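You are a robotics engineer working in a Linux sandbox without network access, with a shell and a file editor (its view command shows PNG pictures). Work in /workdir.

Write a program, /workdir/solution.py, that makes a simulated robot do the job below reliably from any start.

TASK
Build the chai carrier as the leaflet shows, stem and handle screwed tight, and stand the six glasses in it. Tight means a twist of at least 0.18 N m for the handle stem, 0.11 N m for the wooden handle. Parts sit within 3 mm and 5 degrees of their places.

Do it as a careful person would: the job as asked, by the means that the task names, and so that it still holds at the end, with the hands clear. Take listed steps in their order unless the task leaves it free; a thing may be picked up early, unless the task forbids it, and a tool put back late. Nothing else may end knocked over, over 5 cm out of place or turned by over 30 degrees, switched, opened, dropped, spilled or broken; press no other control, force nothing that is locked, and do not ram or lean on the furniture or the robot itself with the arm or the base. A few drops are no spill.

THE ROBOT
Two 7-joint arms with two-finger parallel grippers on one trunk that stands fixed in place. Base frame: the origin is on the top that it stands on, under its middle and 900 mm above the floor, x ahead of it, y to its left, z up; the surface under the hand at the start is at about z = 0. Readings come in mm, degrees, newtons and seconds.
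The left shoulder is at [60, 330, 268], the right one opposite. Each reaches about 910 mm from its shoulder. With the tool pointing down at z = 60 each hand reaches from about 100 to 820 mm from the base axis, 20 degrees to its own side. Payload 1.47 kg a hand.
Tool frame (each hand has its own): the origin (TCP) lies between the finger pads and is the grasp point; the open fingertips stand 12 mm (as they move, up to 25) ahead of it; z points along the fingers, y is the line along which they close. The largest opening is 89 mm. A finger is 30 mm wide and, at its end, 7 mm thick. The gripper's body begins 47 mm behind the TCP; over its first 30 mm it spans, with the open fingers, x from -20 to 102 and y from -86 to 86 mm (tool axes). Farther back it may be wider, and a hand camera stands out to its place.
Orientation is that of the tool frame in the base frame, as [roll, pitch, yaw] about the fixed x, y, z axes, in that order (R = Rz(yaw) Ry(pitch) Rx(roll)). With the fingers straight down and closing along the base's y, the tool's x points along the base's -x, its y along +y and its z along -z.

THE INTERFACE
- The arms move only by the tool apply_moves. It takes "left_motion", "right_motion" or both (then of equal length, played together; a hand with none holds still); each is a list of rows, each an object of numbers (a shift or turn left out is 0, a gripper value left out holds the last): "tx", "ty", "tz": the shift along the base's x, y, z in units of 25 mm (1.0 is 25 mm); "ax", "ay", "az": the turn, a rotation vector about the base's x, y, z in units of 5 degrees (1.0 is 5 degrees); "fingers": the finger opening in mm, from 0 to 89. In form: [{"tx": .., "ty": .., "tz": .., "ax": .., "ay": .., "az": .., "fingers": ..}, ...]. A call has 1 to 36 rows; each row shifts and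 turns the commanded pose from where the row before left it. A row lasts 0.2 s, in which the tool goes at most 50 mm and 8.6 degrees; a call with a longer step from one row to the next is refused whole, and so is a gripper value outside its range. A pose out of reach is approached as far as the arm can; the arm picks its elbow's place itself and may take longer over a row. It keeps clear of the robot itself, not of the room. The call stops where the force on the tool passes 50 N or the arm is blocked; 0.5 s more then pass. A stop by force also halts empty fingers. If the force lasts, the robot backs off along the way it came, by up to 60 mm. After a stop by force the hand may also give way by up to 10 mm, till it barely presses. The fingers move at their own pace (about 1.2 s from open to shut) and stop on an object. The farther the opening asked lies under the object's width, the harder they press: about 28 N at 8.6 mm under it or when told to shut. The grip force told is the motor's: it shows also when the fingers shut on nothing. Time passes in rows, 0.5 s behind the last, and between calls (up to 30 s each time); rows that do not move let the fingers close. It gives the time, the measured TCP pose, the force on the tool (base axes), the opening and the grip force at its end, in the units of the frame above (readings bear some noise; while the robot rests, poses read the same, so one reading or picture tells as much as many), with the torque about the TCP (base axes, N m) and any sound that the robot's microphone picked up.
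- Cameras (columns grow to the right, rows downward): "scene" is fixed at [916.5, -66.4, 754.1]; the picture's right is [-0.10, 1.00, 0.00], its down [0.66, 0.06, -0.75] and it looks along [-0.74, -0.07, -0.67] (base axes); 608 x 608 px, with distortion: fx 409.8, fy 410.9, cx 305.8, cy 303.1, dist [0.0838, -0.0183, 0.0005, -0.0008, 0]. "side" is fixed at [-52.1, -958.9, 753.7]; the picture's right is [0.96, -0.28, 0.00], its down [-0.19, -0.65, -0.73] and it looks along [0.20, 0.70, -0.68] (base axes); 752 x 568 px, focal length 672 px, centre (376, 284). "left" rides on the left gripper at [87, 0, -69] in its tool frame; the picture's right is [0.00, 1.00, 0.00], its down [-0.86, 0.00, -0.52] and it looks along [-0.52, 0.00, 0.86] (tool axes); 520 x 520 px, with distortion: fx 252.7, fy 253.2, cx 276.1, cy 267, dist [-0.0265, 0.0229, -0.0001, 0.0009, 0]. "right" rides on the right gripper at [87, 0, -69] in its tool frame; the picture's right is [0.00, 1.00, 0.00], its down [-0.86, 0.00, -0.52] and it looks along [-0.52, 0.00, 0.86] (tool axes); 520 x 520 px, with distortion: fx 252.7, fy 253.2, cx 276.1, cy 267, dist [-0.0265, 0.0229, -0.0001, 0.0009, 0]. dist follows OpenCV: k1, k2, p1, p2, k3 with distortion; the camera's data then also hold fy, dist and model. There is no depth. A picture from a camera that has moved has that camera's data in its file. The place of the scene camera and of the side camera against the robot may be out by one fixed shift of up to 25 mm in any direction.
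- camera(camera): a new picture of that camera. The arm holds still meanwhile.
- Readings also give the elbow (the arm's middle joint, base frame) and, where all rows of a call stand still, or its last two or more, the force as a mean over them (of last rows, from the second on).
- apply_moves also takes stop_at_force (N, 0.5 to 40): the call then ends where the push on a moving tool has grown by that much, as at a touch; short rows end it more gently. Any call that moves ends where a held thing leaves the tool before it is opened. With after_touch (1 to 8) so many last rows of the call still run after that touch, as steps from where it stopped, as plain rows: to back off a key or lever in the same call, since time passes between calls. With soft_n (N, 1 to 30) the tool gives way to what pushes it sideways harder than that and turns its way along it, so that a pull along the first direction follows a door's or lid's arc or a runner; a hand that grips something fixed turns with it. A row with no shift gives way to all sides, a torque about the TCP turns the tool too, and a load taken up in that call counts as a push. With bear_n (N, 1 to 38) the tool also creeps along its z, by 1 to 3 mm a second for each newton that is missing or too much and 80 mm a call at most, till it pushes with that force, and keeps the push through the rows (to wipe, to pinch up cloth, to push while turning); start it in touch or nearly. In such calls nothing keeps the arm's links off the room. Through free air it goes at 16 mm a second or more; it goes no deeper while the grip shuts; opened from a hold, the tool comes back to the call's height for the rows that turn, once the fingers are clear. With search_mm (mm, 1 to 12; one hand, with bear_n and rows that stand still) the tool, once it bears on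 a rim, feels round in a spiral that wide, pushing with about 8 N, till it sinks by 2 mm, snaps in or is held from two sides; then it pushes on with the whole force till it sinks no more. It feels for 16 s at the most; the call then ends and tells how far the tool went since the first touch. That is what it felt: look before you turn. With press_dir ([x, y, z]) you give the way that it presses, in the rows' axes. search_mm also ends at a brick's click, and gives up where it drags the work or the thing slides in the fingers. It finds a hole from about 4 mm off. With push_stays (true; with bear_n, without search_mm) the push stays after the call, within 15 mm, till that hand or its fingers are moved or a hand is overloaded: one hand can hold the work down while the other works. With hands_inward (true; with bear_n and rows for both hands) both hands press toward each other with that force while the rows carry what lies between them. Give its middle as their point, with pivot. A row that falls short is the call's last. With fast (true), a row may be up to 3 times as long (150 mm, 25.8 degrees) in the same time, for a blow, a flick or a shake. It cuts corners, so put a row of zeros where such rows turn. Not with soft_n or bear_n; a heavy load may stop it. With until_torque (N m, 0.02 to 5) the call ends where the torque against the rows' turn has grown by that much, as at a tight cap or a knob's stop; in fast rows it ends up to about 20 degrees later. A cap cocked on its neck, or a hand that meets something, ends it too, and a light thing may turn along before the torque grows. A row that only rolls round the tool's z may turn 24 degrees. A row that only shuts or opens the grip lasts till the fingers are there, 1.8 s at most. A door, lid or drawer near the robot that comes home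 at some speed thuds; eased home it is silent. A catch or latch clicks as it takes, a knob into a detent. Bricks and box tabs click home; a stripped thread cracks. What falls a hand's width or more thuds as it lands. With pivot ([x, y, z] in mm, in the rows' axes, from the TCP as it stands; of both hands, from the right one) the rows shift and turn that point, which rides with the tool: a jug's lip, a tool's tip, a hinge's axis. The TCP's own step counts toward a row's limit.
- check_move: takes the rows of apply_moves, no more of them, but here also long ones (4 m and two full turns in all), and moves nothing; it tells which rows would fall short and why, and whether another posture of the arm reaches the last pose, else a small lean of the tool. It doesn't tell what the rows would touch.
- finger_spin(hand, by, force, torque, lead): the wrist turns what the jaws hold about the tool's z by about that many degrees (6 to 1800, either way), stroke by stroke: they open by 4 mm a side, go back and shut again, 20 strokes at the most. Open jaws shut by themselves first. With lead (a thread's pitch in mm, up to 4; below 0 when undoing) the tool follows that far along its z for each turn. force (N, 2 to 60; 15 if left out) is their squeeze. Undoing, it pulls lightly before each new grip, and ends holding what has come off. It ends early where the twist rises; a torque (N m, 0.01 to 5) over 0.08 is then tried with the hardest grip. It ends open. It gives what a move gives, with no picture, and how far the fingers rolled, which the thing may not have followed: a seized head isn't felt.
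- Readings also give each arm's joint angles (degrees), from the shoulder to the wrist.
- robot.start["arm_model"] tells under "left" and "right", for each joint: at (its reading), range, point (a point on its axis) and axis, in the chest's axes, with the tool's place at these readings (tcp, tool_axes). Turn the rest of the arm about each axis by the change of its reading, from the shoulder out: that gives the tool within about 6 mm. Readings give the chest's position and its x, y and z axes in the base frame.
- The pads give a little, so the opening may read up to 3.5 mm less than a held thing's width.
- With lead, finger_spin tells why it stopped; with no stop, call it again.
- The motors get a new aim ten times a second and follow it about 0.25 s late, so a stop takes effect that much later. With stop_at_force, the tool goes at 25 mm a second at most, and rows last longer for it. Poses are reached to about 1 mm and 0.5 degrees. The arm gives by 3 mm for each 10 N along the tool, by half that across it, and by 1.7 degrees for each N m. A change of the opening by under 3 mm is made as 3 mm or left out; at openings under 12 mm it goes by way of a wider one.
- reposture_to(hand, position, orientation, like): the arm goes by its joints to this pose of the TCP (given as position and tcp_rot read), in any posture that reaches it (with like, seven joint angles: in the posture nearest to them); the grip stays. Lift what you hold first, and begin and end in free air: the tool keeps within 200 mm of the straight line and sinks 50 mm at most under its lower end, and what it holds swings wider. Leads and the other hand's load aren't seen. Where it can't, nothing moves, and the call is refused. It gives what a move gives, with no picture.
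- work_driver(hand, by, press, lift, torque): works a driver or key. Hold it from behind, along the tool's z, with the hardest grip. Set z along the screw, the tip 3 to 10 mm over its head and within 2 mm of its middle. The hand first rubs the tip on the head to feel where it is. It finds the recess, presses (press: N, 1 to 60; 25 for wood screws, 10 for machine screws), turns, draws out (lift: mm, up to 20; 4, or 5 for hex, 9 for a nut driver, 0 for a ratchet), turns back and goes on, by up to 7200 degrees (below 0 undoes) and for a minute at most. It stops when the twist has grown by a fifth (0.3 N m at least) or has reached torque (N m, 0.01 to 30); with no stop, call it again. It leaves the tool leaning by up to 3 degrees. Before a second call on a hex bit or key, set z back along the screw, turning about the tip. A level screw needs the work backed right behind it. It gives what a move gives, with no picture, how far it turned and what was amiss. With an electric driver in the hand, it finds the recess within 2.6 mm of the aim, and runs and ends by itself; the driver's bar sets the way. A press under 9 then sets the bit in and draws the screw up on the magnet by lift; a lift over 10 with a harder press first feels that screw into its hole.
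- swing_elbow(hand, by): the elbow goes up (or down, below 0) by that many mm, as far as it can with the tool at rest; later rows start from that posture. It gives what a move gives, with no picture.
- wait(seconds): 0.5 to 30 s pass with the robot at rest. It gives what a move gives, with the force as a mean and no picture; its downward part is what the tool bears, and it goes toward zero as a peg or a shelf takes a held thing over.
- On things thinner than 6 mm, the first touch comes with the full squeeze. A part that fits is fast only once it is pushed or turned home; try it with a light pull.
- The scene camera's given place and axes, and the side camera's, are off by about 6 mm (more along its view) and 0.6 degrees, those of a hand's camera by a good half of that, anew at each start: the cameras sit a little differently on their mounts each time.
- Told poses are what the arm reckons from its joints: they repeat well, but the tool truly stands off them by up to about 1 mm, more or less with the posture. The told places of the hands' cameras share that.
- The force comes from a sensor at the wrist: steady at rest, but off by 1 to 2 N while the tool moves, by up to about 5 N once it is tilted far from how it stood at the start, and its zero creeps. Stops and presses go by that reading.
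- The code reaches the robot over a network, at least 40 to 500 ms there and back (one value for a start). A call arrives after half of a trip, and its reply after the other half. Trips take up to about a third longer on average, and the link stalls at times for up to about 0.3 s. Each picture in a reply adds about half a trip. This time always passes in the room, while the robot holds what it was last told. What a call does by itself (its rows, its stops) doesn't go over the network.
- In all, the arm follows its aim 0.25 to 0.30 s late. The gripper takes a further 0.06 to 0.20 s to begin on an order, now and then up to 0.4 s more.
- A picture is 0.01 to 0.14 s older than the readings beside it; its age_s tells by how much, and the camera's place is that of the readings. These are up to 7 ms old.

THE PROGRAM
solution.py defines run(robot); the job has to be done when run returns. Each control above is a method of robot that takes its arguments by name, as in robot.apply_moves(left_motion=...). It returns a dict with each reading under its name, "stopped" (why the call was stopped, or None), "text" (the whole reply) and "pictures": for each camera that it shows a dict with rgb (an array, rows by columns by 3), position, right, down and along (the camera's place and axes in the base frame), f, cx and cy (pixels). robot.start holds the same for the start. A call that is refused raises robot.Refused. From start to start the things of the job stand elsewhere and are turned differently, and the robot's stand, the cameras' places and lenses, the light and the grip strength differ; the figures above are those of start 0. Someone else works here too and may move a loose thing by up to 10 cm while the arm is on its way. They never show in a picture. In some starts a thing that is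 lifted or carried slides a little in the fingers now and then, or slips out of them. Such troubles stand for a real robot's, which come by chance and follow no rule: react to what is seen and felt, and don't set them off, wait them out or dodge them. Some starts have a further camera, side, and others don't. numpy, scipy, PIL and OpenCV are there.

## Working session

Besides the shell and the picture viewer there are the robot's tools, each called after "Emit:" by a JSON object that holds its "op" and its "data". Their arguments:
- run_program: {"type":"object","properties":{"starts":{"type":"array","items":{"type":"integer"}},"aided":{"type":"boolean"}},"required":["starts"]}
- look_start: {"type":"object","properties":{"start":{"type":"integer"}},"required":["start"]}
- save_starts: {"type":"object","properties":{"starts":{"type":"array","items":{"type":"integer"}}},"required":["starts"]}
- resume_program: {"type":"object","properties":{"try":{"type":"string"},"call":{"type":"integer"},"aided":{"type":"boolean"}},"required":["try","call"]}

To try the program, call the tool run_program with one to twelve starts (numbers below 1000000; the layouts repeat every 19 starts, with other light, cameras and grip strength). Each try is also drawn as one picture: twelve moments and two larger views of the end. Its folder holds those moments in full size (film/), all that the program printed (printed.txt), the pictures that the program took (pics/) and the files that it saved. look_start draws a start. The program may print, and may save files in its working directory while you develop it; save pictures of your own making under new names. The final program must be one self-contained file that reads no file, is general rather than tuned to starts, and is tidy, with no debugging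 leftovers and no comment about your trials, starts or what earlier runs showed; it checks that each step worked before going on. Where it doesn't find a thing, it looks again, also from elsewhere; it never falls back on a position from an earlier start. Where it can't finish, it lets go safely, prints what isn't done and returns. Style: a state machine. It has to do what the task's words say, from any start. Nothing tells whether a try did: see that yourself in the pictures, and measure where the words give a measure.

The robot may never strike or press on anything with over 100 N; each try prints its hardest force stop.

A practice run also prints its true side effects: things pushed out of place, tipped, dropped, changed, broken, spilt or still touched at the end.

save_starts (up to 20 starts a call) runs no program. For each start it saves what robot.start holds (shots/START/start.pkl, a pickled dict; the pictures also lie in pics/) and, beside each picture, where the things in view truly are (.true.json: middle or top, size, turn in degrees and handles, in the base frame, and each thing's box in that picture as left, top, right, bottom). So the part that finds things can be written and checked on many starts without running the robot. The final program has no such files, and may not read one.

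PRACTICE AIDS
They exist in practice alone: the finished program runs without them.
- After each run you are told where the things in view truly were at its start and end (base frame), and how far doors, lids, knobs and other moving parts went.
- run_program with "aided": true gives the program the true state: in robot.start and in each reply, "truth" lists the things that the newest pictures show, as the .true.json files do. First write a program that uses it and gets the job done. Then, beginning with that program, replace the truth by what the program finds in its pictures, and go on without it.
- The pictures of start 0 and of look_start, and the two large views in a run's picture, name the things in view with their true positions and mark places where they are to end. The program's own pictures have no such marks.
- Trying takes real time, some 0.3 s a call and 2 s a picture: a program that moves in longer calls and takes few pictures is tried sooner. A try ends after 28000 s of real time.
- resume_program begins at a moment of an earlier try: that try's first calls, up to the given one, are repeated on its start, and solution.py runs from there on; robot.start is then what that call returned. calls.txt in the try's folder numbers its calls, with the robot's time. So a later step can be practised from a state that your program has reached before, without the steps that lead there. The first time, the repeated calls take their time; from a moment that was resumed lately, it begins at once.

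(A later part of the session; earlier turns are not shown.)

```bash
cd /workdir; cat src/c_body.py src/d_arm.py
```

```text
# ---------------------------------------------------------------- the robot's body

def fingertip(opening):
    """How far the fingertips stand ahead of the TCP."""
    return np.sqrt(55 ** 2 - (opening / 2 - 9) ** 2) - 30


def hand_balls(opening):
    """Balls (x, y, z, radius) that fill the gripper, in the tool frame."""
    tip, half = fingertip(opening), opening / 2
    balls = [(0, y, -67, 23) for y in (-31, 0, 31)] + [(0, y, -105, 33) for y in (-18, 18)]
    balls += [(0, 0, -140, 42), (0, 0, -180, 42), (0, 42, -172, 14), (-42, 0, -96, 19), (58, 0, -105, 14),
              (90, 0, -78, 23)]
    for side in (-1, 1):
        balls += [(0, side * (half + 15), tip - 50, 16), (0, side * (half + 30), tip - 70, 18)]
        balls += [(x * (15.5 - r), side * (half + r), tip - back, r)
                  for back, r in ((4, 4), (17, 4.5), (31, 5.5)) for x in (-1, 0, 1)]
    return np.array(balls, float)


class Chain:
    """Kinematics and bulk of one arm, for stacks of postures."""

    def __init__(self, model, chest):
        self.rest = np.array(model['at'], float)
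        self.low, self.high = np.array(model['range'], float).T
        self.points = np.array(model['point'], float) + chest
        self.axes = np.array(model['axis'], float) / norm(model['axis'])[:, None]
        self.tcp = shift(*(np.array(model['tcp']) + chest))
        self.tcp[:3, :3] = Rotation.from_matrix(np.transpose(model['tool_axes'])).as_matrix()
        self.shoulder, self.side = self.points[0], np.sign(self.axes[0, 2])
        self.twists = np.zeros((7, 4, 4))
        self.twists[:, :3, :3] = [np.cross(np.eye(3), axis) for axis in self.axes]
        self.twists[:, :3, 3] = np.cross(self.points, self.axes)
        _, across2, upper, across4, fore, across6, along = self.axes * self.side
        shoulder, elbow, wrist, flange = self.points[[1, 3, 5, 6]]
        balls = [(0, shoulder - 15 * across2, 52), (0, shoulder - 15 * across2 - 60 * UP, 50),
                 (1, shoulder + 68 * across2, 47), (1, shoulder + 68 * across2 + 80 * upper, 45),
                 (1, shoulder + 30 * across2 + 130 * upper, 45), (1, shoulder + 175 * upper, 46),
                 (2, shoulder + 235 * upper, 46), (2, elbow + 30 * across4, 47), (3, elbow - 55 * across4, 45),
                 (3, wrist - 275 * fore - 25 * across4, 45), (3, wrist - 210 * fore, 44),
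                 (4, wrist - 150 * fore, 42), (4, wrist - 95 * fore - 35 * across6, 38),
                 (4, wrist - 50 * fore - 55 * across6, 34), (4, wrist - 55 * across6, 35),
                 (5, wrist, 42), (5, flange - 100 * along, 43), (5, flange - 60 * along, 42)]
        self.links, self.centres, self.radii = (np.array(column) for column in zip(*balls))

    def frames(self, postures):
        angles = np.radians(postures - self.rest)[..., None, None]
        frames = np.eye(4) + np.sin(angles) * self.twists + (1 - np.cos(angles)) * (self.twists @ self.twists)
        for joint in range(1, 7):
            frames[:, joint] = frames[:, joint - 1] @ frames[:, joint]
        return frames

    def poses(self, postures):
        return self.frames(postures)[:, 6] @ self.tcp

    def balls(self, postures):
        return apply(self.frames(postures)[:, self.links], self.centres[:, None])[:, :, 0]

    def solve(self, poses, postures, rounds=30):
        """The postures next to the given ones that reach the poses, and which of them do."""
        low, high, held = self.low + 4, self.high - 4, np.zeros(postures.shape, bool)
        low[6], high[6] = -180, 180
        for _ in range(rounds):
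            frames = self.frames(postures)
            now = frames[:, 6] @ self.tcp
            spin = Rotation.from_matrix(poses[:, :3, :3] @ now[:, :3, :3].swapaxes(1, 2)).as_rotvec()
            miss = np.c_[(poses - now)[:, :3, 3] / 300, spin]
            axes = (frames[..., :3, :3] @ self.axes[..., None])[..., 0]
            levers = now[:, None, :3, 3] - apply(frames, self.points[:, None])[:, :, 0]
            gain = np.concatenate([np.cross(axes, levers) / 300, axes], 2)
            gain[held] *= .2
            step = gain @ np.linalg.solve(gain.swapaxes(1, 2) @ gain + 1e-3 * np.eye(6), miss[..., None])
            step = np.degrees(step[..., 0]) * np.where(held, .2, 1)
            postures = postures + step / np.maximum(1, abs(step).max(1, keepdims=True) / 25)
            postures[:, 6] = (postures[:, 6] + 180) % 360 - 180
            postures, held = np.clip(postures, low, high), (postures < low + 1) | (postures > high - 1)
        return postures, (norm(miss) < .002) & (abs(postures[:, 6]) < self.high[6] - 5)

    def seeds(self, poses):
        """First guesses for each pose: the elbow up or swung out, the wrist plain or turned."""
        shapes = [(0, 0, 0, 120, 0, 60, 0), (35, 0, -45, 130, -30, 60, 0), (-35, 0, 45, 130, 30, 60, 0),
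                  (0, -10, 0, 150, 70, 70, 0), (0, -10, 0, 150, -70, 70, 0)]
        seeds = np.tile(np.array(shapes, float), (len(poses), 1, 1))
        wrists = poses[:, :3, 3] - 247 * poses[:, :3, 2] - self.shoulder
        seeds[..., 0] += self.side * heading(wrists.T)[:, None]
        tools = self.poses(seeds.reshape(-1, 7)).reshape(len(poses), -1, 4, 4)
        seeds[..., 6] = np.sign(self.axes[6] @ self.tcp[:3, 2]) * heading((inverse(tools) @ poses[:, None])[..., 0].T).T
        return seeds

    def strain(self, postures):
        """The cost of a posture: twisted, near a joint's end, or near a singularity."""
        room = np.minimum(postures - self.low, self.high - postures)
        return (abs(postures) @ [.02, 0, .1, 0, .08, 0, .01] + np.maximum(0, 16 - room).sum(1)
                + np.maximum(0, 22 - postures[:, 5]) + np.maximum(0, 45 - postures[:, 3])
                + 2 * np.maximum(0, postures[:, 0] - 115))


# ---------------------------------------------------------------- moving an arm

Station = namedtuple('Station', 'cost pose hover posture')
Station.__doc__ = 'A tool pose that is reached straight down from a hover pose, held in this posture.'


class Arm(Chain):
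    PARK = np.array([-88., -30, 0, 125, 0, 85, 0])
    TRAVEL_GAPS = 25, 10, 4  # kept between stations, in the order of clearance()

    def __init__(self, robot, name, readings, world):
        super().__init__(robot.start['arm_model'][name], np.array(robot.start['chest position']))
        self.robot, self.name, self.readings, self.world = robot, name, readings, world
        self.aim = self.pose  # the commanded pose, which is steadier than the measured one
        self.load = self.grip = None
        self.hold = np.eye(4)  # the load's pose in the tool frame
        self.mount = np.eye(4)  # how the camera sits against its told place
        self.other = None
        self.barred = []  # postures that the robot would not take or go down from
        self.random = np.random.default_rng(0)
        self.trunk = [Thing('mast', shift())]
        self.trunk += [Thing('column', shift(self.shoulder[0], side * self.shoulder[1])) for side in (-1, 1)]

    def read(self, name):
        return np.array(self.readings[f'{self.name}_{name}'], float)

    @property
    def pose(self):
        pose = shift(*self.read('position'))
        pose[:3, :3] = Rotation.from_euler('xyz', self.read('tcp_rot'), degrees=True).as_matrix()
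        return pose

    @property
    def posture(self):
        return self.read('joint angles')

    @property
    def opening(self):
        return float(self.read('gripper_width'))

    @property
    def torque(self):
        return self.read('torque')

    @property
    def push(self):
        """The upward force on the tool."""
        return self.read('wrist_force')[2]

    def holds(self):
        """Whether the fingers are still on the load."""
        return abs(self.opening - self.grip.width) < 5

    # Planning

    def bulk(self, opening, load=None, hold=None):
        """The balls of the hand and of what it holds."""
        balls = hand_balls(opening)
        if load is None:
            return balls
        return np.r_[balls, np.c_[apply(hold, load.points), np.zeros(len(load.points))]]

    def clearance(self, postures, bulk, ignore, partner=PARK):
        """For each posture the gaps to the things and the table, to the far clutter, and to the robot itself.

        The last is what is left over after the distances that the robot insists on. Partner is the other arm's posture.
        """
        own, moving = self.balls(postures), self.links >= 4
        centres = np.concatenate([own[:, moving], apply(self.poses(postures), bulk[:, :3])], 1)
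        radii = np.r_[self.radii[moving], bulk[:, 3]]
        room = np.minimum(self.world.room(centres, radii, ignore), (centres[..., 2] - radii).min(1))
        body = [(part.distance(centres) - radii - (38 if part.kind == 'column' else 14) * (radii > 0)).min(1) - 1
                for part in self.trunk]
        inner, fore, outer = self.links <= 1, (self.links == 3) | (self.links == 4), self.links >= 2
        keep = np.r_[np.where(self.links[moving] == 4, 36, 20), np.full(len(bulk), 20)]
        body.append(ball_gap(centres, radii + keep, own[:, inner], self.radii[inner]))
        hand = np.r_[np.zeros(moving.sum(), bool), bulk[:, 2] > -145]
        body.append(ball_gap(centres[:, hand], radii[hand] + 14, own[:, fore], self.radii[fore]))
        other, other_hand = self.other, hand_balls(self.other.opening)
        others = np.concatenate([other.balls(partner[None]), apply(other.poses(partner[None]), other_hand[:, :3])], 1)
        body.append(ball_gap(np.concatenate([centres, own[:, outer]], 1), np.r_[radii, self.radii[outer]] + 48,
                             others, np.r_[other.radii, other_hand[:, 3]]))
        return np.c_[room, self.world.margin(centres, radii), np.min(body, 0)]

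    def stations(self, poses, costs, bulk, ignore, height):
        """The stations for those poses that can be reached from the hover height, cheapest first."""
        poses, shares = np.array(poses), np.array([0, .06, .15, .27, .4, .6, .8, 1])
        lines = np.repeat(poses[:, None], len(shares), 1)
        lines[..., 2, 3] += np.maximum(height - poses[:, 2, 3:], 0) * shares
        hand = bulk[bulk[:, 3] > 0]
        centres, radii = apply(lines, hand[:, :3]), 1.15 * hand[:, 3]
        room = self.world.room(centres, radii, ignore).min(1)
        margin = self.world.margin(centres, radii).min(1)
        costs = costs + 120 / (2 + np.maximum(room, 0)) + .5 * np.maximum(0, 20 - margin) + 2 * np.maximum(0, -margin)
        index = np.flatnonzero((room > 1) & (margin > -25) & ((centres[:, 0, :, 2] - radii).min(1) > .5))
        if not len(index):
            return []
        seeds = self.seeds(poses[index])
        index = np.repeat(index, seeds.shape[1])
        postures, extra = seeds.reshape(-1, 7), np.zeros(len(index))
        for level in (0, 2, 4, 5, 6, 7):
            before = postures
            postures, good = self.solve(lines[index, level], before, 6 if level else 30)
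            if level:
                good &= abs(postures - before).max(1) < 30
            index, postures, extra = index[good], postures[good], extra[good]
            if not len(index):
                return []
            _, margin, body = self.clearance(postures, bulk, ignore).T
            wrist = self.world.room(self.balls(postures), self.radii, ignore)
            extra = np.maximum(extra, self.strain(postures) + np.maximum(0, 12 - body) + 8 * np.maximum(0, -body))
            good = (body > -12) & (wrist > 10) & (margin > -25)
            index, postures, extra = index[good], postures[good], extra[good]
            if not len(index):
                return []
        total = costs[index] + extra + .01 * abs(postures - self.posture).sum(1)
        for posture in self.barred:
            total += 150 * (abs(postures - posture).max(1) < 12)
        best = {}
        for row in np.argsort(total):
            best.setdefault(index[row], Station(total[row], poses[index[row]], lines[index[row], -1], postures[row]))
        return list(best.values())

    def route(self, goal, detour):
        """Postures that lead to the goal by straight, clear joint moves."""
        bulk, ignore = self.bulk(self.opening, self.load, self.hold), [self.load]
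        ends = np.array([self.posture, goal])
        least = np.minimum(self.TRAVEL_GAPS, self.clearance(ends, bulk, ignore, self.other.posture).min(0) - 2)

        def clear(postures):
            return (self.clearance(postures, bulk, ignore, self.other.posture) > least).all(1)

        tucked = np.array([(swing, *shape, roll) for swing in np.linspace(*ends[:, 0], 3) for roll in ends[:, 6]
                           for shape in ((-30, 0, 125, 0, 85), (-60, 0, 150, 0, 90), (-10, 0, 100, 0, 90))])
        mix = self.random.dirichlet((.6, .6, .5), 200)
        mix = mix[:, :2] @ ends + mix[:, 2:] * self.random.choice(tucked, 200)
        mix += self.random.normal(size=mix.shape) * self.random.random((200, 1)) * (25, 15, 15, 20, 25, 25, 50)
        mix = np.clip(mix, self.low + 8, self.high - 8)
        tucked, mix = tucked[clear(tucked)], mix[clear(mix)]
        nodes = np.r_[ends, tucked, mix]
        spans = norm((nodes[:, None] - nodes) * (1, 1, 1, 1, .6, .6, .25))
        lengths = spans + 15 + 50 * (np.arange(len(nodes)) >= len(nodes) - len(mix))
        lengths[:2, :2] *= not detour
        passed = set()
        for _ in range(400):
            lead = dijkstra(lengths, indices=1, return_predecessors=True)[1]
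            path = [0]
            while lead[path[-1]] >= 0:
                path.append(lead[path[-1]])
            if len(path) == 1:
                break
            for a, b in zip(path, path[1:]):
                if (a, b) not in passed and not all(clear(np.linspace(nodes[a], nodes[b], count)).all()
                                                    for count in (9, 8 + int(spans[a, b] / 2))):
                    lengths[a, b] = lengths[b, a] = 0
                    break
                passed.add((a, b))
            else:
                return nodes[path]
        raise Refusal(f'no free way for the {self.name} arm')

    def roll_room(self, sense):
        """How far the tool can roll from here: clockwise from above, or against it for a negative sense."""
        posture, bulk = self.posture[None], self.bulk(44)
        for angle in range(0, 360, 15):
            after, good = self.solve((self.aim @ turn(z=sense * (angle + 15)))[None], posture, 4)
            room, _, body = self.clearance(after, bulk, self.world.carrier())[0]
            if not good[0] or abs(after - posture).max() > 30 or room < 10 or body < -4:
                return angle
            posture = after
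        return 360

    # Acting

    def call(self, control, **arguments):
        """Calls a control of the robot; returns why it stopped early, if it did."""
        try:
            reply = getattr(self.robot, control)(**arguments)
        except self.robot.Refused as refusal:
            raise Refusal(f'{control} was refused: {refusal}')
        self.readings.update(reply)
        return reply['stopped']

    def park(self):
        if abs(self.PARK - self.posture).max() > 10:
            self.travel(self.PARK)

    def travel(self, goal, pose=None):
        """Goes through free air to a posture, by another way if the robot refuses one."""
        for refusals in range(5):
            path = self.route(goal, detour=refusals > 0)
            steps = np.concatenate([np.linspace(a, b, 2 + int(abs(b - a)[:6].max() / 70))[1:]
                                    for a, b in zip(path, path[1:])])
            poses = self.poses(steps)
            if pose is not None:
                poses[-1] = pose
            try:
                for posture, aim in zip(steps, poses):
                    self.reposture(posture, aim)
                return
            except Refusal:
                continue
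        raise Refusal(f'the robot refuses every way for the {self.name} arm')

    def reposture(self, posture, pose):
        angles = Rotation.from_matrix(pose[:3, :3]).as_euler('xyz', degrees=True)
        stopped = self.call('reposture_to', hand=self.name, position=pose[:3, 3].tolist(),
                            orientation=angles.tolist(), like=posture.tolist())
        self.aim = self.pose if stopped else pose
        if stopped:
            raise Trouble(stopped)

    def rows(self, steps, pace, twist):
        """Rows through the steps, which are poses or finger openings, at so many mm and degrees a row."""
        rows, last = [], self.aim
        for step in steps:
            if np.isscalar(step):
                rows.append({'fingers': float(step)})
                continue
            spin = Rotation.from_matrix(step[:3, :3] @ last[:3, :3].T).as_rotvec(degrees=True)
            way = (step - last)[:3, 3]
            count = 1 + int(max(norm(way) / pace, norm(spin) / twist) - .01)
            values = np.r_[way / 25, spin / 5] / count
            rows += [dict(zip(('tx', 'ty', 'tz', 'ax', 'ay', 'az'), values.tolist()))] * count
            last = step
        return rows, last

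    def reaches(self, pose):
        reply = self.robot.check_move(**{f'{self.name}_motion': self.rows([pose], 30, 8)[0]})
        return 'fall short' not in reply['text']

    def glide(self, *steps, pace=30, twist=8, **options):
        """Moves the tool along straight lines; returns why it stopped early, if it did."""
        rows, goal = self.rows(steps, pace, twist)
        for first in range(0, len(rows), 36):
            stopped = self.call('apply_moves', **{f'{self.name}_motion': rows[first:first + 36]}, **options)
            if stopped:
                break
        astray = norm((self.pose - goal)[:3, 3]) > 6
        self.aim = self.pose if stopped or options or astray else goal
        return stopped or ('the arm fell short' if astray else None)

    def move(self, *steps, **options):
        stopped = self.glide(*steps, **options)
        if stopped:
            raise Trouble(stopped)

    def raised(self, height):
        """The commanded pose, brought to a height."""
        return shift(z=height - self.aim[2, 3]) @ self.aim


def rolled(pose, angle, lead=0.):
    """Poses that roll a tool clockwise from above, sinking by the lead for each full turn."""
    return [pose @ turn(z=part) @ shift(z=lead * part / 360) for part in np.linspace(0, angle, 4)[1:]]


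def ball_gap(centres, radii, others, other_radii):
    squares = (centres ** 2).sum(-1)[:, :, None] + (others ** 2).sum(-1)[:, None] - 2 * centres @ others.swapaxes(1, 2)
    return (np.sqrt(np.maximum(squares, 0)) - radii[:, None] - other_radii).min((1, 2))
```

```bash
cd /workdir; cat src/e_view.py src/f_plan.py
```

```text
# ---------------------------------------------------------------- pictures

Sighting = namedtuple('Sighting', 'pose score seen')
Sighting.__doc__ = "A fitted pose, the contrast along the thing's outline there (0 to 1), and the share of it in view."


def ramp(values, none, full):
    return np.clip((values - none) / (full - none), 0, 1)


def materials(rgb):
    """How much each pixel looks like each material, judged by its hue against that of the table."""
    smooth = gaussian_filter(rgb.astype(float), (.7, .7, 0))
    red, green, blue = np.moveaxis(np.log(smooth + 4), -1, 0)
    warmth, tint = red - blue, green - (red + blue) / 2
    lit = (smooth.mean(2) > 50) & (smooth.max(2) < 235)
    lit[int(.8 * len(lit)):] = False
    table = lit & (abs(warmth - .2) < .35)
    for _ in range(3):
        white = np.median(warmth[table]), np.median(tint[table])
        table = lit & (abs(warmth - white[0]) < .15)
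    warmth, tint = warmth - white[0], tint - white[1]
    brass = ramp(tint, .11, .24) * ramp(warmth, .25, .5)
    tint = tint - .14 * warmth
    return {'brass': brass,
            'teak': ramp(tint, -.025, -.1) * ramp(warmth, -.05, .1),
            'pine': ramp(warmth, .12, .48) * ramp(tint, -.09, -.04),
            'glass': ramp(tint, -.01, .06) * ramp(tint, .17, .12) * (1 - brass) * ramp(smooth.mean(2), 15, 30)}


def pick_out(image, pixels):
    return map_coordinates(image, (pixels[..., 1], pixels[..., 0]), order=1)


class View:
    """A picture from a hand's camera, with the parts of it that the hand and its load leave open."""

    def __init__(self, picture, arm):
        self.arm, self.evidence = arm, materials(picture['rgb'])
        self.colours = gaussian_filter(np.moveaxis(picture['rgb'], -1, 0).astype(float), (0, .6, .6))
        self.told = shift(*picture['position'])
        self.told[:3, :3] = Rotation.from_matrix(np.c_[picture['right'], picture['down'], picture['along']]).as_matrix()
        self.focus = np.array([picture['f'], picture.get('fy', picture['f'])])
        self.centre = np.array([picture['cx'], picture['cy']])
        self.lens = picture.get('dist', np.zeros(5))
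        self.frame = np.zeros(picture['rgb'].shape[:2], np.uint8)
        self.frame[4:int(.83 * len(self.frame)), 4:-4] = 1
        self.open = self.frame.copy()
        fingers = hand_balls(arm.opening)[11:]
        for finger in np.split(fingers, 2):
            skin = finger[:, None, :3] + (finger[:, None, 3:] + 2) * np.r_[np.eye(3), -np.eye(3)]
            self.paint(cv2.convexHull(self.project(apply(arm.pose, skin.reshape(-1, 3))).astype(np.int32)), 0)
        if arm.load:
            held = Thing(arm.load.kind, arm.pose @ arm.hold)
            free = self.open.copy()
            for points, _, hollow in self.contours(held):
                self.paint(self.project(apply(held.pose, points)), hollow)
            self.open &= free
        self.open = cv2.erode(self.open, np.ones((9, 9), np.uint8))

    @property
    def pose(self):
        return self.told @ self.arm.mount

    def paint(self, polygon, value):
        cv2.fillPoly(self.open, [np.round(polygon).astype(np.int32)], int(value))

    def project(self, points):
        local = apply(inverse(self.pose), points)
        flat = np.clip(local[..., :2] / np.maximum(local[..., 2:], 5), -3, 3)
        k1, k2, p1, p2, k3 = self.lens
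        square = np.minimum((flat ** 2).sum(-1, keepdims=True), 2.5)
        bent = flat * (1 + square * (k1 + square * (k2 + square * k3)) + 2 * flat @ [[p2], [p1]]) + square * (p2, p1)
        return bent * self.focus + self.centre

    def contours(self, thing):
        """The closed outlines of a thing from here, in its own frame: (points, material, whether it is a hole)."""
        eye = apply(inverse(thing.pose), self.pose[None, :3, 3])[0]
        if thing.kind in PLATES:
            return plate_contours(thing, eye)
        contours = []
        for piece in thing.pieces:
            points = rims(piece)
            if thing.kind != 'pillar' or piece.heights[0] > 0 or not thing.upright or thing.place[2] > 10:
                pixels = self.project(apply(thing.pose, points))
                order = cv2.convexHull(pixels.astype(np.float32), returnPoints=False).ravel()
                order = np.r_[order, order[0]]
                way = np.r_[0, np.cumsum(norm(np.diff(pixels[order], axis=0)))]
                marks = np.linspace(0, way[-1], int(np.clip(way[-1] / 2, 12, 100)), endpoint=False)
                outline = np.transpose([np.interp(marks, way, axis) for axis in points[order].T])
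                contours.append((outline, piece.material, False))
        return contours

    def edges(self, thing, reach, held=False):
        """Along the open part of the outline: points, pixels, outward normals, evidence profiles; and its share."""
        steps = np.arange(-reach - 3, reach + 3.1, .5)
        contours = self.contours(thing)
        outlines = [self.project(apply(thing.pose, points)) for points, _, _ in contours]
        parts, total = [], 0
        for (points, material, hollow), pixels in zip(contours, outlines):
            normals = outward(pixels) * (-1 if hollow else 1)
            keep = np.ones(len(points), bool)
            if thing.kind not in PLATES:
                for other in outlines:
                    if other is not pixels:
                        keep &= ((pixels[:, None] - other) * outward(other)).sum(-1).max(1) > .5
            total += keep.sum()
            keep &= pick_out(self.frame if held else self.open, pixels) > 0
            profiles = pick_out(self.evidence[material], (pixels[:, None] + steps[:, None] * normals[:, None])[keep])
            parts.append((points[keep], pixels[keep], normals[keep], profiles))
        points, pixels, normals, profiles = (np.concatenate(column) for column in zip(*parts))
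        return points, pixels, normals, profiles, len(points) / max(total, 1)

    def sharpen(self, pixels, normals):
        """Moves points that lie near an edge onto the steepest change of colour."""
        steps = np.arange(-2.25, 2.3, .5)
        profiles = np.array([pick_out(plane, pixels[:, None] + steps[:, None] * normals[:, None])
                             for plane in self.colours])
        change = (profiles[..., -2:] - profiles[..., :2]).sum(-1, keepdims=True)
        slopes = (np.diff(profiles) * change).sum(0)
        weights = np.maximum(slopes - .5 * slopes.max(1, keepdims=True), 1e-9)
        return pixels + (weights @ (steps[1:] - .25) / weights.sum(1))[:, None] * normals


def outward(pixels):
    """The outward normals of a closed outline."""
    along = np.roll(pixels, -1, 0) - np.roll(pixels, 1, 0)
    normals = along[:, ::-1] * (1, -1) / np.maximum(norm(along), 1e-6)[:, None]
    return normals * np.sign((normals * (pixels - pixels.mean(0))).sum())


def plate_contours(plate, eye):
    """The edge of a plate, and the base's pads, the rack's holes or the pillars' tips on the deck."""
    (low, high), _, material, length, width = plate.pieces[0]

    def wall(points, normals, low=low, high=high):
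        """A wall that faces the eye ends at its foot, any other at its top."""
        return points * (1, 1, 0) + UP * np.where(((eye - points) * normals).sum(1, keepdims=True) < 0, high, low)

    sides = []
    for normal, half, span in zip(circle(4), (length, width) * 2, (width, length) * 2):
        marks = np.linspace(6 - span, span - 6, span // 3)[:, None]
        sides.append(wall(half * normal + marks * np.cross(UP, normal), normal))
    edge = [(np.concatenate(sides), material, False)]
    if plate.kind == 'deck':
        ring = circle(16)
        return edge + [(wall(corner + 4 * ring, ring, high, high + 4), 'brass', False) for corner in CORNERS]
    ring = circle(36)
    return edge + [(pad + 24 * ring if plate.kind == 'base' else wall(pad + 27 * ring, -ring), material, True)
                   for pad in PADS]


def steepest(profiles, reach):
    """Where each profile falls most, and by how much."""
    places = np.arange(-reach, reach + .1, .5)
    sums = np.cumsum(np.pad(profiles, ((0, 0), (1, 0))), 1)
    count = len(places)
    falls = (sums[:, 6:6 + count] - sums[:, :count] - sums[:, 13:] + sums[:, 7:7 + count]) / 6
    best = (falls - .1 * abs(places) / (reach + 1)).argmax(1)
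    peak = falls[np.arange(len(best)), best]
    weights = np.maximum(falls - .6 * peak[:, None], 1e-9) * (abs(places - places[best, None]) < 2.5)
    return (weights * places).sum(1) / weights.sum(1), peak


def fit(thing, views, reaches=(6, 3, 2), spread=(20, 20, 0, 0, 0, 20), frame=None, mount=False):
    """Moves a pose of the thing till its outline meets the edges in the views.

    The reaches say how many pixels away an edge is sought, round by round. The spread gives the expected shifts and
    turns, about the thing's middle or, for a held thing, the tool's frame. With mount, the camera's seat on the hand
    is fitted as well.
    """
    held, arm = frame is not None, views[0].arm
    frame = frame if held else shift(*thing.middle)
    spread = np.r_[spread, mount * np.array([4, 4, 4, .6, .6, .6])]
    free, own, trial = spread > 0, inverse(frame) @ thing.pose, Thing(thing.kind, thing.pose)

    def misses(shares):
        values = np.zeros(12)
        values[free] = shares * spread[free]
        trial.pose = frame @ shift(*values[:3]) @ turn(*values[3:6]) @ own
        if mount:
            arm.mount = shift(*values[6:9]) @ turn(*values[9:])
        return np.concatenate([((view.project(apply(trial.pose, points)) - marks) * normals).sum(1)
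                               for view, points, marks, normals in targets] + [[]])

    shares = np.zeros(free.sum())
    for reach in reaches:
        targets, weights = [], []
        for view in views:
            points, pixels, normals, profiles, _ = view.edges(trial, reach, held)
            offsets, falls = steepest(profiles, reach)
            marks = pixels + offsets[:, None] * normals
            targets.append((view, points, view.sharpen(marks, normals) if reach < 3 else marks, normals))
            weights.append(ramp(falls, .12, .6))
        weights = np.concatenate(weights)
        for _ in range(3):
            now = misses(shares)
            gain = np.transpose([(misses(shares + 1e-3 * step) - now) / 1e-3 for step in np.eye(len(shares))])
            trust = weights / (1 + (now / (.4 * reach)) ** 2)
            shares -= np.linalg.solve((gain.T * trust) @ gain + np.eye(len(shares)), gain.T @ (trust * now) + shares)
        misses(shares)
    profiles, shown = zip(*[view.edges(trial, 0, held)[3:] for view in views])
    falls = steepest(np.concatenate(profiles), 0)[1]
    return Sighting(trial.pose, falls.sum() / max(len(falls), 15), max(shown))


# ---------------------------------------------------------------- choosing grips and places

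# For each kind: height of the grip on its axis, width there, opening to come with, TCP height to carry at.
Handling = namedtuple('Handling', 'height width opening hover')
HANDLING = {
    'base': Handling(70, 8, 30, 200),
    'rack': Handling(14, 42, 60, 170),
    'pillar': Handling(49, 14, 28, 180),
    'stem': Handling(72, 24, 42, 200),
    'handle': Handling(31, 24, 44, 230),
    'glass': Handling(77, 58, 69, 235),
}
Grip = namedtuple('Grip', 'cost pose width opening')
Grip.__doc__ = "The tool's pose in the frame of the thing that it holds."
Plan = namedtuple('Plan', 'cost arm grip picks targets places')
LEANS = 0, 15, -15, 30, -30, 45


def grips(thing, leans):
    """The ways to hold the thing as it stands or lies now, cheapest first."""
    height, width, opening, _ = HANDLING[thing.kind]
    if thing.kind == 'rack':  # it is held by the web between two of its holes
        back = max(height, fingertip(width) + 2 - thing.place[2]) - 3
        return [Grip(12 * (x != 0) + 3 * abs(lean), shift(x, 0, 3) @ tool(0, lean) @ shift(z=-back), width, opening)
                for lean in ((0, 10, -10, 20, -20) if thing.place[2] > 10 else (0,)) for x in (0, -78, 78)]
    if thing.upright:
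        return [Grip(abs(lean), shift(z=height) @ tool(0, lean), width, opening) for lean in leans]
    # A thing that lies is taken aslant near its top to be stood up, or anyhow to be laid down elsewhere.
    choices = [(height - 4, width, lean, .5 * max(0, abs(lean) - 45))
               for lean in (-45, -30, -60, 60, 75, -75, 90, -90, 110, -110, -125)]
    if thing.kind == 'stem':
        choices += [(31, 17, lean, abs(abs(lean) - 90)) for lean in (90, -90, 75, -75, 105, -105, 60, -60, 120, -120)]
    found = []
    for height, width, lean, cost in choices:
        sin, cos = np.sin(np.radians(abs(lean))), np.cos(np.radians(lean))
        back = max(0, fingertip(width) + (15.5 * abs(cos) + 2.5 - LYING[thing.kind][0]) / sin)
        found.append(Grip(cost, shift(z=height - 14 * cos) @ tool(0, lean) @ shift(z=-back), width, width + 14))
    return sorted(found, key=lambda grip: grip.cost)


class Planner:
    def __init__(self, world, arms):
        self.world, self.arms, self.random = world, arms, np.random.default_rng(0)

    def stations(self, arm, thing, grip, poses, costs=0):
        """Stations for the tool poses, with the thing in this grip."""
        beneath = {'rack': self.world.all('rest'), 'handle': self.world.built('stem')}.get(thing.kind, [])
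        bulk = arm.bulk(grip.opening, thing, inverse(grip.pose))
        return arm.stations(poses, costs, bulk, [thing] + beneath, HANDLING[thing.kind].hover) if poses else []

    def picks(self, arm, thing, grip):
        poses = [pose @ grip.pose for pose in thing.likenesses(thing.pose)]
        return self.stations(arm, thing, grip, [pose for pose in poses if pose[2, 2] < -.4])

    def places(self, arm, thing, grip, targets):
        """Stations that put the thing, held so, at one of the (cost, pose) targets."""
        return self.stations(arm, thing, grip, [pose @ grip.pose for _, pose in targets],
                             np.array([cost for cost, _ in targets]))

    def plan(self, thing, targets, leans=LEANS):
        """The cheapest arm and grip that take the thing from where it is to a target, if any does."""
        best = None
        for grip in grips(thing, leans):
            if best and best.cost < grip.cost + 30:
                break
            for arm in self.arms:
                picks = self.picks(arm, thing, grip)
                places = picks and self.places(arm, thing, grip, targets)
                cost = places and grip.cost + picks[0].cost + places[0].cost
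                if places and (not best or cost < best.cost):
                    best = Plan(cost, arm, grip, picks, targets, places)
        return best

    def hindrance(self, thing, planning, *arguments):
        """The loose thing that most keeps a way of planning from a plan, and the zones to take it out of."""
        things = self.world.things
        movable = [other for other in self.world.loose('glass', 'stem') if other is not thing]
        self.world.things = [other for other in things if other not in movable]
        plan = movable and planning(thing, *arguments)
        self.world.things = things
        if not plan:
            return None
        poses, balls = np.array([plan.picks[0].pose, plan.places[0].pose]), hand_balls(plan.grip.opening)
        worst = min(movable, key=lambda other: (other.distance(apply(poses, balls[:, :3])) - balls[:, 3]).min())
        return worst, [Thing('zone', shift(*pose[:2, 3])) for pose in poses]

    def spots(self, thing, avoid=(), count=8):
        """Free (cost, place) spots on the table, well apart, the handiest for both arms first."""
        x, y = np.meshgrid(np.arange(110, self.world.edge - 30, 15), np.arange(-450, 451, 15))
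        grid = np.c_[x.ravel(), y.ravel(), np.full(x.size, 12.)]
        others = [other for other in self.world.things if other is not thing] + self.arms[0].trunk + list(avoid)
        gaps = np.min([other.distance(grid + other.place[2] * UP) for other in others], 0)
        gaps -= {'glass': 29, 'stem': 25}.get(thing.kind, 40)
        costs = 800 / np.clip(gaps, 1, 70) + 30 * (norm(grid - thing.place) < 60) + 3 * self.random.random(len(grid))
        for arm in self.arms:
            reach = norm((grid - arm.shoulder)[:, :2])
            costs += .5 * np.maximum(0, 240 - reach) + .15 * np.maximum(0, reach - 540)
        found = []
        for index in np.argsort(costs):
            if gaps[index] > 20 and len(found) < count and all(norm(grid[index] - place) > 60 for _, place in found):
                found.append((costs[index], grid[index] * (1, 1, 0)))
        return found

    def standing_spots(self, thing, avoid=(), extra=0):
        return [(cost + extra, shift(*place) @ turn(z=angle))
                for cost, place in self.spots(thing, avoid) for angle in range(0, 360, 30)]

    def relay(self, thing, avoid):
        """A plan to move a thing elsewhere: upright if one grip does that, else lying so that the next one does."""
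        plan = thing.kind != 'pillar' and self.plan(thing, self.standing_spots(thing, avoid))
        if thing.upright or plan and plan.cost < 85:
            return plan
        grip = grips(thing, ())[0]
        laid = [(cost, lying(thing.kind, place, direction) @ turn(z=180))
                for cost, place in self.spots(thing, avoid) for direction in range(0, 360, 30)]
        laid = [(station.cost, pose) for arm in self.arms for station in self.places(arm, thing, grip, laid)[:15]
                for pose in thing.likenesses(station.pose @ inverse(grip.pose))]
        return self.plan(thing, laid) or plan

    def site(self):
        """Where the base should stand for the build, and the loose things that are in its way there."""
        base, right = self.world.one('base'), self.arms[0]
        steps = np.arange(-240, 241, 12)
        moves = np.array(np.meshgrid(steps, steps, np.arange(-90, 91, 10))).reshape(3, -1).T

        def poses(moves):
            stack = np.tile(base.pose, (len(moves), 1, 1))
            stack[:, :3, :3] = Rotation.from_euler('z', moves[:, 2:], degrees=True).as_matrix() @ base.pose[:3, :3]
            stack[:, :2, 3] += moves[:, :2]
            return stack

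        stack = poses(moves)
        corners, centres = apply(stack, CORNERS)[..., :2], stack[:, :2, 3]
        seats = np.concatenate([corners, apply(stack, PADS)[..., :2]], 1)
        nearest = np.repeat((130, 208, 145), (4, 2, 4))  # to a shoulder: the corners, the middle pads, the outer pads
        spare = np.min([norm(seats - arm.shoulder[:2]) - nearest for arm in self.arms], (0, 2))
        good = (spare > 0) & (norm(corners - right.shoulder[:2]).max(1) < 600)
        good &= (norm(corners).min(1) > 105) & (norm(centres) > 190) & (centres[:, 0] < self.world.edge - 85)
        good &= (corners[..., 0].min(1) > 40) & (corners[..., 0].max(1) < self.world.edge)
        costs = norm(moves * (1, 1, 2)) + (60 + 3 * np.maximum(0, 15 - spare)) * moves.any(1)
        moves, costs = moves[good], costs[good]
        loose = self.world.loose('glass', 'stem')
        fixed = self.world.loose('rack', 'rest', 'board') + right.trunk
        blocked = np.zeros((len(loose + fixed), len(moves)), bool)
        for row, thing in enumerate(loose + fixed):
            points = apply(thing.pose, thing.points)
            points = np.c_[points[:, :2], np.full(len(points), 8.)][points[:, 2] < 40]
            margin = min(12, base.distance(points).min() - .5)
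            for share in (.2, .4, .6, .8, 1):
                local = abs(apply(inverse(poses(moves * share)), points))
                blocked[row] |= box_distance(local[..., 0] - 130, local[..., 1] - 84).min(1) < margin
        costs = costs + 150 * blocked[:len(loose)].sum(0) + 1e6 * blocked[len(loose):].any(0)
        if not len(costs) or costs.min() > 1e6:
            return base.pose, []
        best = costs.argmin()
        return poses(moves[best:best + 1])[0], [thing for thing, hit in zip(loose, blocked[:, best]) if hit]
```

```bash
cd /workdir; cat src/g_eyes.py src/h_hands.py
```

```text
# ---------------------------------------------------------------- finding the things

CELL = 4
COUNTS = {'base': 1, 'rack': 1, 'handle': 1, 'stem': 1, 'pillar': 4, 'glass': 6}
CONTRAST = {'base': .35, 'rack': .3, 'handle': .25, 'stem': .35, 'pillar': .33, 'glass': .2}  # the least for a sighting
SEATED_CONTRAST = {**CONTRAST, 'glass': .1}


def cells(x_low, x_high, y_low, y_high):
    x, y = np.meshgrid(np.arange(x_low, x_high, CELL), np.arange(y_low, y_high, CELL), indexing='ij')
    return np.stack([x, y, 0 * x], -1).astype(float)


def stances(kind):
    """The ways a thing may rest: its pose at the origin, the heights to look at, and the turns to try."""
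    if kind in ('base', 'rack'):
        top = SHAPES[kind][0][1]
        return [(shift(z=foot), [foot + top], range(0, 180, 5)) for foot in ((0,) if kind == 'base' else (20, 0))]
    if kind == 'handle':
        return [(shift(z=foot), [foot + 26], range(0, 180, 15)) for foot in (BOARD, 0)]
    foot = BOARD - 10 if kind == 'pillar' else 0
    return [(shift(z=foot), {'pillar': [28, 50], 'stem': [12, 40, 68], 'glass': [20, 50, 78]}[kind], [0]),
            (lying(kind, (0, 0), 0), [LYING[kind][0]], range(0, 180 if kind == 'pillar' else 360, 15))]


def template(thing, height):
    """Weights that add up the evidence inside a thing's section and take off that round it."""
    half = CELL * (42 if thing.kind in ('base', 'rack') else 16)
    grid = cells(-half, half + 1, -half, half + 1) + (height - .1) * UP
    distance = thing.distance(grid)
    inside, around = distance < 0, (distance > 3) & (distance < 13)
    if thing.kind in ('base', 'rack'):
        rounds = norm((grid[:, :, None] - apply(thing.pose, PADS))[..., :2]).min(-1)
        inside, around = inside & (rounds > 28), around | (rounds < 22)
    return inside / inside.sum() - around / around.sum()


def candidates(kind, views, grid, count):
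    """The likeliest poses of a kind of thing on the grid, well apart."""
    def section(height):
        evidence = seen = 0
        for view in views:
            pixels = view.project(grid + height * UP)
            weight = pick_out(view.open, pixels) / norm(grid - view.pose[:3, 3]) ** 4
            evidence, seen = evidence + weight * pick_out(view.evidence[SHAPES[kind][0][6]], pixels), seen + weight
        return evidence / np.maximum(seen, 1e-20)

    for stance, heights, turns in stances(kind):
        sections = [section(height) for height in heights]
        poses = [turn(z=angle) @ stance for angle in turns]
        scores = np.array([np.mean([cv2.filter2D(picture, -1, template(Thing(kind, pose), height))
                                    for picture, height in zip(sections, heights)], 0) for pose in poses])
        for _ in range(count):
            index, *cell = np.unravel_index(scores.argmax(), scores.shape)
            if scores.max() < .15:
                break
            yield shift(*grid[tuple(cell)]) @ poses[index]
            if kind in ('stem', 'glass') and len(poses) > 1:
                yield shift(*grid[tuple(cell)]) @ turn(z=180) @ poses[index]
            scores[:, norm(grid - grid[tuple(cell)]) < (24 if kind == 'pillar' else 44)] = 0


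def collides(thing, others):
    """Whether a thing would be where another already is."""
    core = apply(thing.pose, np.linspace(.15, .85, 5)[:, None] * thing.points[:, 2].max() * UP)
    core = np.r_[core, core * (1, 1, 0) + 8 * UP]
    return any(other.distance(core).min() < (18 if thing.kind == 'glass' else 4) for other in others)


class Eyes:
    def __init__(self, robot, world, arms):
        self.robot, self.world, self.arms = robot, world, arms
        self.calibrated = set()

    def look(self, arm):
        return View(self.robot.camera(camera=arm.name)['pictures'][arm.name], arm)

    def find(self, kind, views, count, known, grid=cells(-100, 560, -800, 640)):
        """Up to so many things of a kind that the views show, besides the known ones."""
        sightings = []
        for pose in candidates(kind, views, grid, count + 2):
            thing = Thing(kind, pose)
            if not collides(thing, known):
                near = sorted(views, key=lambda view: -view.edges(thing, 0)[4] / norm(view.pose[:3, 3] - thing.place))
                sightings.append(fit(thing, near[:4], (8, 4, 2, 2) if kind in ('base', 'rack') else (5, 3, 2)))
        found = []
        for pose, score, seen in sorted(sightings, key=lambda sighting: -sighting.score):
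            thing = Thing(kind, pose)
            if score > CONTRAST[kind] and seen > .6 and len(found) < count and not collides(thing, known + found):
                found.append(thing)
        return found

    def follow(self, views, thing, tolerance=12):
        """The pose of a thing that should be about where it was, or None if the views don't show it there."""
        pose, score, seen = fit(thing, views, (7, 4, 2, 2))
        near = norm(Thing(thing.kind, pose).middle - thing.middle) < tolerance
        return pose if near and score > CONTRAST[thing.kind] and seen > .12 else None

    def calibrate(self, arm, views):
        """Finds how a hand's camera sits on its mount, from views of the base all round."""
        base = self.world.one('base')
        pose, score, _ = fit(base, [view for view in views if view.arm is arm], (14, 8, 4, 2, 2), mount=True)
        if score < .55:
            arm.mount = np.eye(4)
            raise Trouble(f'the {arm.name} camera does not show the base clearly')
        self.calibrated.add(arm)
        self.world.move(base, pose)

    def find_carrier(self, views):
        """Finds the base, and with it what is built in."""
        world = self.world
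        if not world.all('base'):
            world.things += self.find('base', views, 1, [])
        elif not self.follow_carrier(views):
            top = world.top()
            raised = cells(-100, 560, -800, 640) + (top.place[2] - 20) * UP * (top.kind == 'rack')
            for found in self.find(top.kind, views, 1, [], raised):
                world.move(world.one('base'), shift(z=-found.place[2]) @ found.pose)

    def follow_carrier(self, views):
        top = self.world.top()
        pose = self.follow(views, top, 20)
        if pose is not None:
            self.world.move(self.world.one('base'), pose @ inverse(top.pose) @ self.world.one('base').pose)
        return pose is not None

    def find_built(self, views):
        """Takes note of parts that have come to rest in the seats now due."""
        world, kind = self.world, self.world.due()
        base = world.one('base')
        for seat in world.open_seats(kind) if kind else []:
            for angle in range(0, 180, 12 if kind == 'handle' else 180):
                trial = Thing(kind, base.pose @ shift(z=5 * (kind in TWISTS)) @ seat @ turn(z=angle))
                if self.shows(views, trial):
                    trial.seat = inverse(base.pose) @ trial.pose
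                    world.things.append(trial)
                    break

    def shows(self, views, thing):
        """Whether the views show a thing right at its pose."""
        views = [view for view in views if view.edges(thing, 0)[4] > .5]
        if not views:
            return False
        if thing.kind == 'rack':
            pose, score, _ = fit(thing, views, spread=(5, 5, 8, 3, 3, 2))
        else:
            pose, score, _ = fit(thing, views, (4, 2, 2), (5, 5, 0, 0, 0, 8))
        miss = norm(apply(pose, thing.points) - apply(thing.pose, thing.points)).max()
        return score > SEATED_CONTRAST[thing.kind] and miss < (3 if thing.kind == 'pillar' else 6)

    def find_parts(self, views):
        """Finds all loose parts anew; returns whether none is missing."""
        world = self.world
        self.find_built(views)
        stands = world.all('rest') + world.all('board')
        known = world.carrier() + self.arms[0].trunk
        for kind in list(COUNTS)[1:]:
            missing = COUNTS[kind] - sum(thing.kind == kind for thing in known)
            known += self.find(kind, views, missing, known) if missing else []
        parts = [thing for thing in known if thing.kind in COUNTS]
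        if not stands:
            stands += [Thing('rest', thing.pose @ shift(z=-20)) for thing in parts if thing.kind == 'rack']
            stands += [Thing('board', shift(*thing.place[:2]) @ turn(z=90)) for thing in parts
                       if thing.kind in ('pillar', 'handle')]
            world.edge = max(thing.middle[0] for thing in parts) + 25
        world.things = parts + stands
        return len(parts) == sum(COUNTS.values())

    def newcomers(self, view, place):
        """Takes note of glasses that now stand near a place; returns whether there are any."""
        grid = cells(place[0] - 160, place[0] + 160, place[1] - 160, place[1] + 160)
        found = self.find('glass', [view], 2, self.world.things + self.arms[0].trunk, grid)
        found = [glass for glass in found if glass.upright and glass.place[0] < self.world.edge + 20
                 and fit(glass, [view], (2,)).score > .3]
        self.world.things += found
        return bool(found)

    def inspect(self, view):
        """Looks how the load sits in the fingers; returns whether it has slid."""
        arm = view.arm
        held = Thing(arm.load.kind, arm.pose @ arm.hold)
        if held.kind == 'rack':
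            pose, score, _ = fit(held, [view], (12, 6, 2, 2), (5, 2, 5, 1, 5, 2), arm.pose)
            arm.hold = inverse(arm.pose) @ pose if score > CONTRAST['rack'] else arm.hold
            return False
        drops, scores = np.arange(-10, 31), []
        for drop in drops:
            _, _, normals, profiles, _ = view.edges(Thing(held.kind, shift(z=-drop) @ held.pose), 1, True)
            scores.append(steepest(profiles[abs(normals[:, 1]) > .8], 1)[1].mean())
        drop = drops[np.argmax(scores)]
        slid = abs(drop) > 3 and max(scores) > max(.2, 1.3 * np.max(scores, where=abs(drops) < 3, initial=0))
        if slid:
            arm.hold = inverse(arm.pose) @ shift(z=-drop) @ held.pose
        return slid


# ---------------------------------------------------------------- handling the things

PITCH = 1.25  # of both threads
ROUND_ABOUT = [shift(*place) for place in 1.2 * np.r_[[(0, 0, 0)], circle(6), 2 * circle(12)]]
TURNED_ABOUT = [turn(z=angle) for angle in (0, .4, -.4, .8, -.8)] + ROUND_ABOUT[1:7]


class Hands:
    """Picking, placing, inserting and screwing, each checked by sight or by feel."""

    def __init__(self, world, eyes, planner):
        self.world, self.eyes, self.planner = world, eyes, planner

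    def hover(self, arm, stations):
        """Brings the hand over the first of the stations that the arm can go down to."""
        arm.other.park()
        for station in stations[:6]:
            with suppress(Refusal):
                arm.travel(station.posture, station.hover)
                if arm.reaches(station.pose):
                    return station
            arm.barred.append(station.posture)
        raise Trouble(f'the {arm.name} hand cannot get there')

    def grasp(self, thing, plan):
        arm, grip = plan.arm, plan.grip
        arm.move(grip.opening)
        station = self.hover(arm, plan.picks)
        on_thing = inverse(thing.pose) @ station.pose
        view = self.eyes.look(arm)
        seen = self.eyes.follow([view], thing)
        if seen is None:
            raise Trouble(f'the {thing.kind} is not where it was')
        self.world.move(thing, seen)
        if self.eyes.newcomers(view, thing.place):
            raise Trouble(f'a glass has been moved next to the {thing.kind}')
        pose = seen @ on_thing
        arm.move(shift(z=station.hover[2, 3] - pose[2, 3]) @ pose, shift(z=42) @ pose)
        arm.move(pose, pace=5, stop_at_force=7)
        x, _, z = (inverse(arm.pose) @ pose)[:3, 3]
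        arm.move(0 if grip.width < 20 else grip.width - 10)
        if abs(arm.opening - grip.width) > 5:
            raise Trouble(f'the fingers have no proper grip on the {thing.kind}')
        arm.load, arm.grip, arm.hold = thing, grip, shift(x, 0, z) @ inverse(grip.pose)

    def pick(self, thing, plan):
        arm = plan.arm
        self.grasp(thing, plan)
        thing.seat = None
        arm.move(shift(z=20) @ arm.aim, pace=6)
        arm.move(arm.raised(HANDLING[thing.kind].hover))

    def carry(self, arm, targets, onto=None):
        """Brings the load over the best of the (cost, pose) targets, on the table or on a thing; returns that pose."""
        for _ in range(4):
            frame = onto.pose if onto else np.eye(4)
            stations = self.planner.places(arm, arm.load, arm.grip._replace(pose=inverse(arm.hold)),
                                           [(cost, frame @ pose) for cost, pose in targets])
            target = self.hover(arm, stations).pose @ arm.hold
            if not arm.holds():
                raise Trouble(f'the {arm.load.kind} has left the fingers')
            view = self.eyes.look(arm)
            if onto and arm.load.kind != 'rack' and not self.eyes.follow_carrier([view]):
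                raise Trouble('the carrier is not where it was')
            if not self.eyes.inspect(view) and not self.eyes.newcomers(view, target[:3, 3]):
                return inverse(frame) @ target
        raise Trouble(f'the {arm.load.kind} keeps shifting')

    def release(self, arm, pose, seat=None):
        thing = arm.load
        arm.load, thing.seat = None, seat
        self.world.move(thing, pose)
        arm.move(arm.grip.opening, shift(z=24) @ arm.aim, pace=8)
        arm.move(arm.raised(HANDLING[thing.kind].hover))

    def lower(self, arm, pose):
        """Lowers the load till it touches; returns how far it then is above the pose."""
        down = pose @ inverse(arm.hold)
        arm.move(shift(z=arm.aim[2, 3] - down[2, 3]) @ down, shift(z=48) @ down)
        arm.glide(shift(z=8) @ down, pace=5, stop_at_force=3) or arm.glide(shift(z=-6) @ down, pace=2, stop_at_force=3)
        if not arm.holds():
            raise Trouble(f'the {arm.load.kind} has left the fingers')
        return (arm.pose - down)[2, 3]

    def set_down(self, arm, pose, seat=None):
        if self.lower(arm, pose) > 24:
            raise Trouble(f'the {arm.load.kind} met something on its way down')
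        self.release(arm, pose, seat)

    def insert(self, arm, pose, depth, offsets=ROUND_ABOUT):
        """Enters the load where it goes in so far above its pose, feeling round about; returns the pose as felt."""
        for _ in range(3):
            def at(offset, height):
                return shift(z=depth + height) @ pose @ offset @ inverse(arm.hold)

            height = arm.aim[2, 3] - at(offsets[0], 0)[2, 3]
            arm.move(at(offsets[0], height), at(offsets[0], np.clip(height, 4, 26)))
            if height < 6 or not arm.glide(at(offsets[0], 4), pace=5, stop_at_force=3):
                push, torque = arm.push, arm.torque
                for count, offset in enumerate(offsets):
                    arm.move(at(offset, 2.5), at(offset, -3), pace=1.5)
                    if arm.push - push < 3 and norm(arm.torque - torque) < .15:
                        return pose @ offset
                    arm.move(shift(z=5.5) @ arm.aim)
                    if count in (0, 6) and self.eyes.inspect(self.eyes.look(arm)):
                        break
                else:
                    break
            arm.move(shift(z=26) @ arm.aim, pace=8)
            if not arm.holds():
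                break
            self.eyes.inspect(self.eyes.look(arm))
        raise Trouble(f'the {arm.load.kind} does not go in')

    def push_home(self, arm, pose, seat=None):
        arm.move(shift(z=-.8) @ pose @ inverse(arm.hold), pace=3)
        self.release(arm, pose, seat)

    def put_back(self, arm):
        """Puts the load down where it came from, or else on a free spot."""
        thing = arm.load
        arm.move(arm.raised(max(arm.aim[2, 3], HANDLING[thing.kind].hover)), pace=10)
        targets = [(0, pose) for pose in thing.likenesses(thing.pose)]
        if thing.kind not in ('base', 'rack'):
            targets += self.planner.standing_spots(thing, extra=200)
        pose = self.carry(arm, targets)
        if thing.kind == 'pillar' and thing.upright and norm(pose[:3, 3] - thing.place) < 1:
            self.push_home(arm, self.insert(arm, pose, 10))
        else:
            self.set_down(arm, pose)

    def set_aside(self, thing, avoid=()):
        """Moves a thing to a handier spot, or else what is in the way of that."""
        for _ in range(3):
            plan = thing.kind not in ('base', 'rack') and self.planner.relay(thing, avoid)
            if plan:
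                self.pick(thing, plan)
                self.set_down(plan.arm, self.carry(plan.arm, plan.targets))
                return
            hindrance = thing.kind not in ('base', 'rack') and self.planner.hindrance(thing, self.planner.relay, avoid)
            if not hindrance:
                break
            thing, avoid = hindrance[0], [*avoid, *hindrance[1]]
        raise Trouble(f'no grip moves the {thing.kind}')

    def make_room(self, thing, targets, leans):
        """Helps a thing that can't be taken to its targets as matters stand."""
        self.set_aside(*self.planner.hindrance(thing, self.planner.plan, targets, leans) or [thing])

    def slide_base(self, pose):
        """Takes the base by its stud and moves it just above the table."""
        base = self.world.one('base')
        targets = [(0, pose) for pose in base.likenesses(pose)]
        plan = self.planner.plan(base, targets)
        if not plan:
            return self.make_room(base, targets, LEANS)
        arm, move = plan.arm, pose @ inverse(base.pose)
        self.grasp(base, plan)
        try:
            arm.move(shift(z=6) @ arm.aim, pace=3)
            arm.move(move @ arm.aim, pace=10)
            arm.glide(shift(z=-9) @ arm.aim, pace=2, stop_at_force=5)
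        finally:
            self.release(arm, pose)

    def screw(self, arm):
        """Turns the part in the fingers down its thread, stroke by stroke, till the twist says that it is tight."""
        part, base = arm.load, self.world.one('base')
        bar, wanted = part.kind == 'handle', 1.4 * TWISTS[part.kind]
        axis, free, resumed = arm.aim[:2, 3], arm.torque[2], part.turned != 0

        def centred():
            return shift(*axis, arm.aim[2, 3]) @ tool(heading(-arm.aim[:, 0]))

        def roll(angle, twist, **options):
            before = arm.pose
            stopped = arm.glide(*rolled(arm.aim, angle, PITCH), twist=twist, **options)
            angle = (heading(before[:, 0]) - heading(arm.pose[:, 0]) + 30) % 360 - 30
            part.turned += angle
            part.seat = part.seat @ turn(z=-angle)
            part.pose = base.pose @ part.seat
            return stopped

        for _ in range(24):
            stroke = min(arm.roll_room(1) - 30, 180 if bar else 270)
            brisk = part.turned + stroke < 3 * 360 and not resumed
            if stroke > 0 and roll(stroke, 20 if brisk else 8, until_torque=.52 * wanted + .02 * bar):
                for _ in range(10):
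                    roll(3, 1)
                    if arm.torque[2] - free > wanted:
                        part.tight = True
                        return
            top = shift(z=32 * bar) @ centred()
            back = rolled(top, -180 if bar else -min(arm.roll_room(-1), 285))
            arm.move(arm.grip.opening, centred(), top, *back, shift(z=-32 * bar) @ back[-1], twist=23)
            free = arm.torque[2]
            arm.move(arm.grip.width - 10)
            if not arm.holds():
                raise Trouble(f'the fingers have lost the {part.kind}')
        raise Trouble(f'the {part.kind} does not get tight')
```

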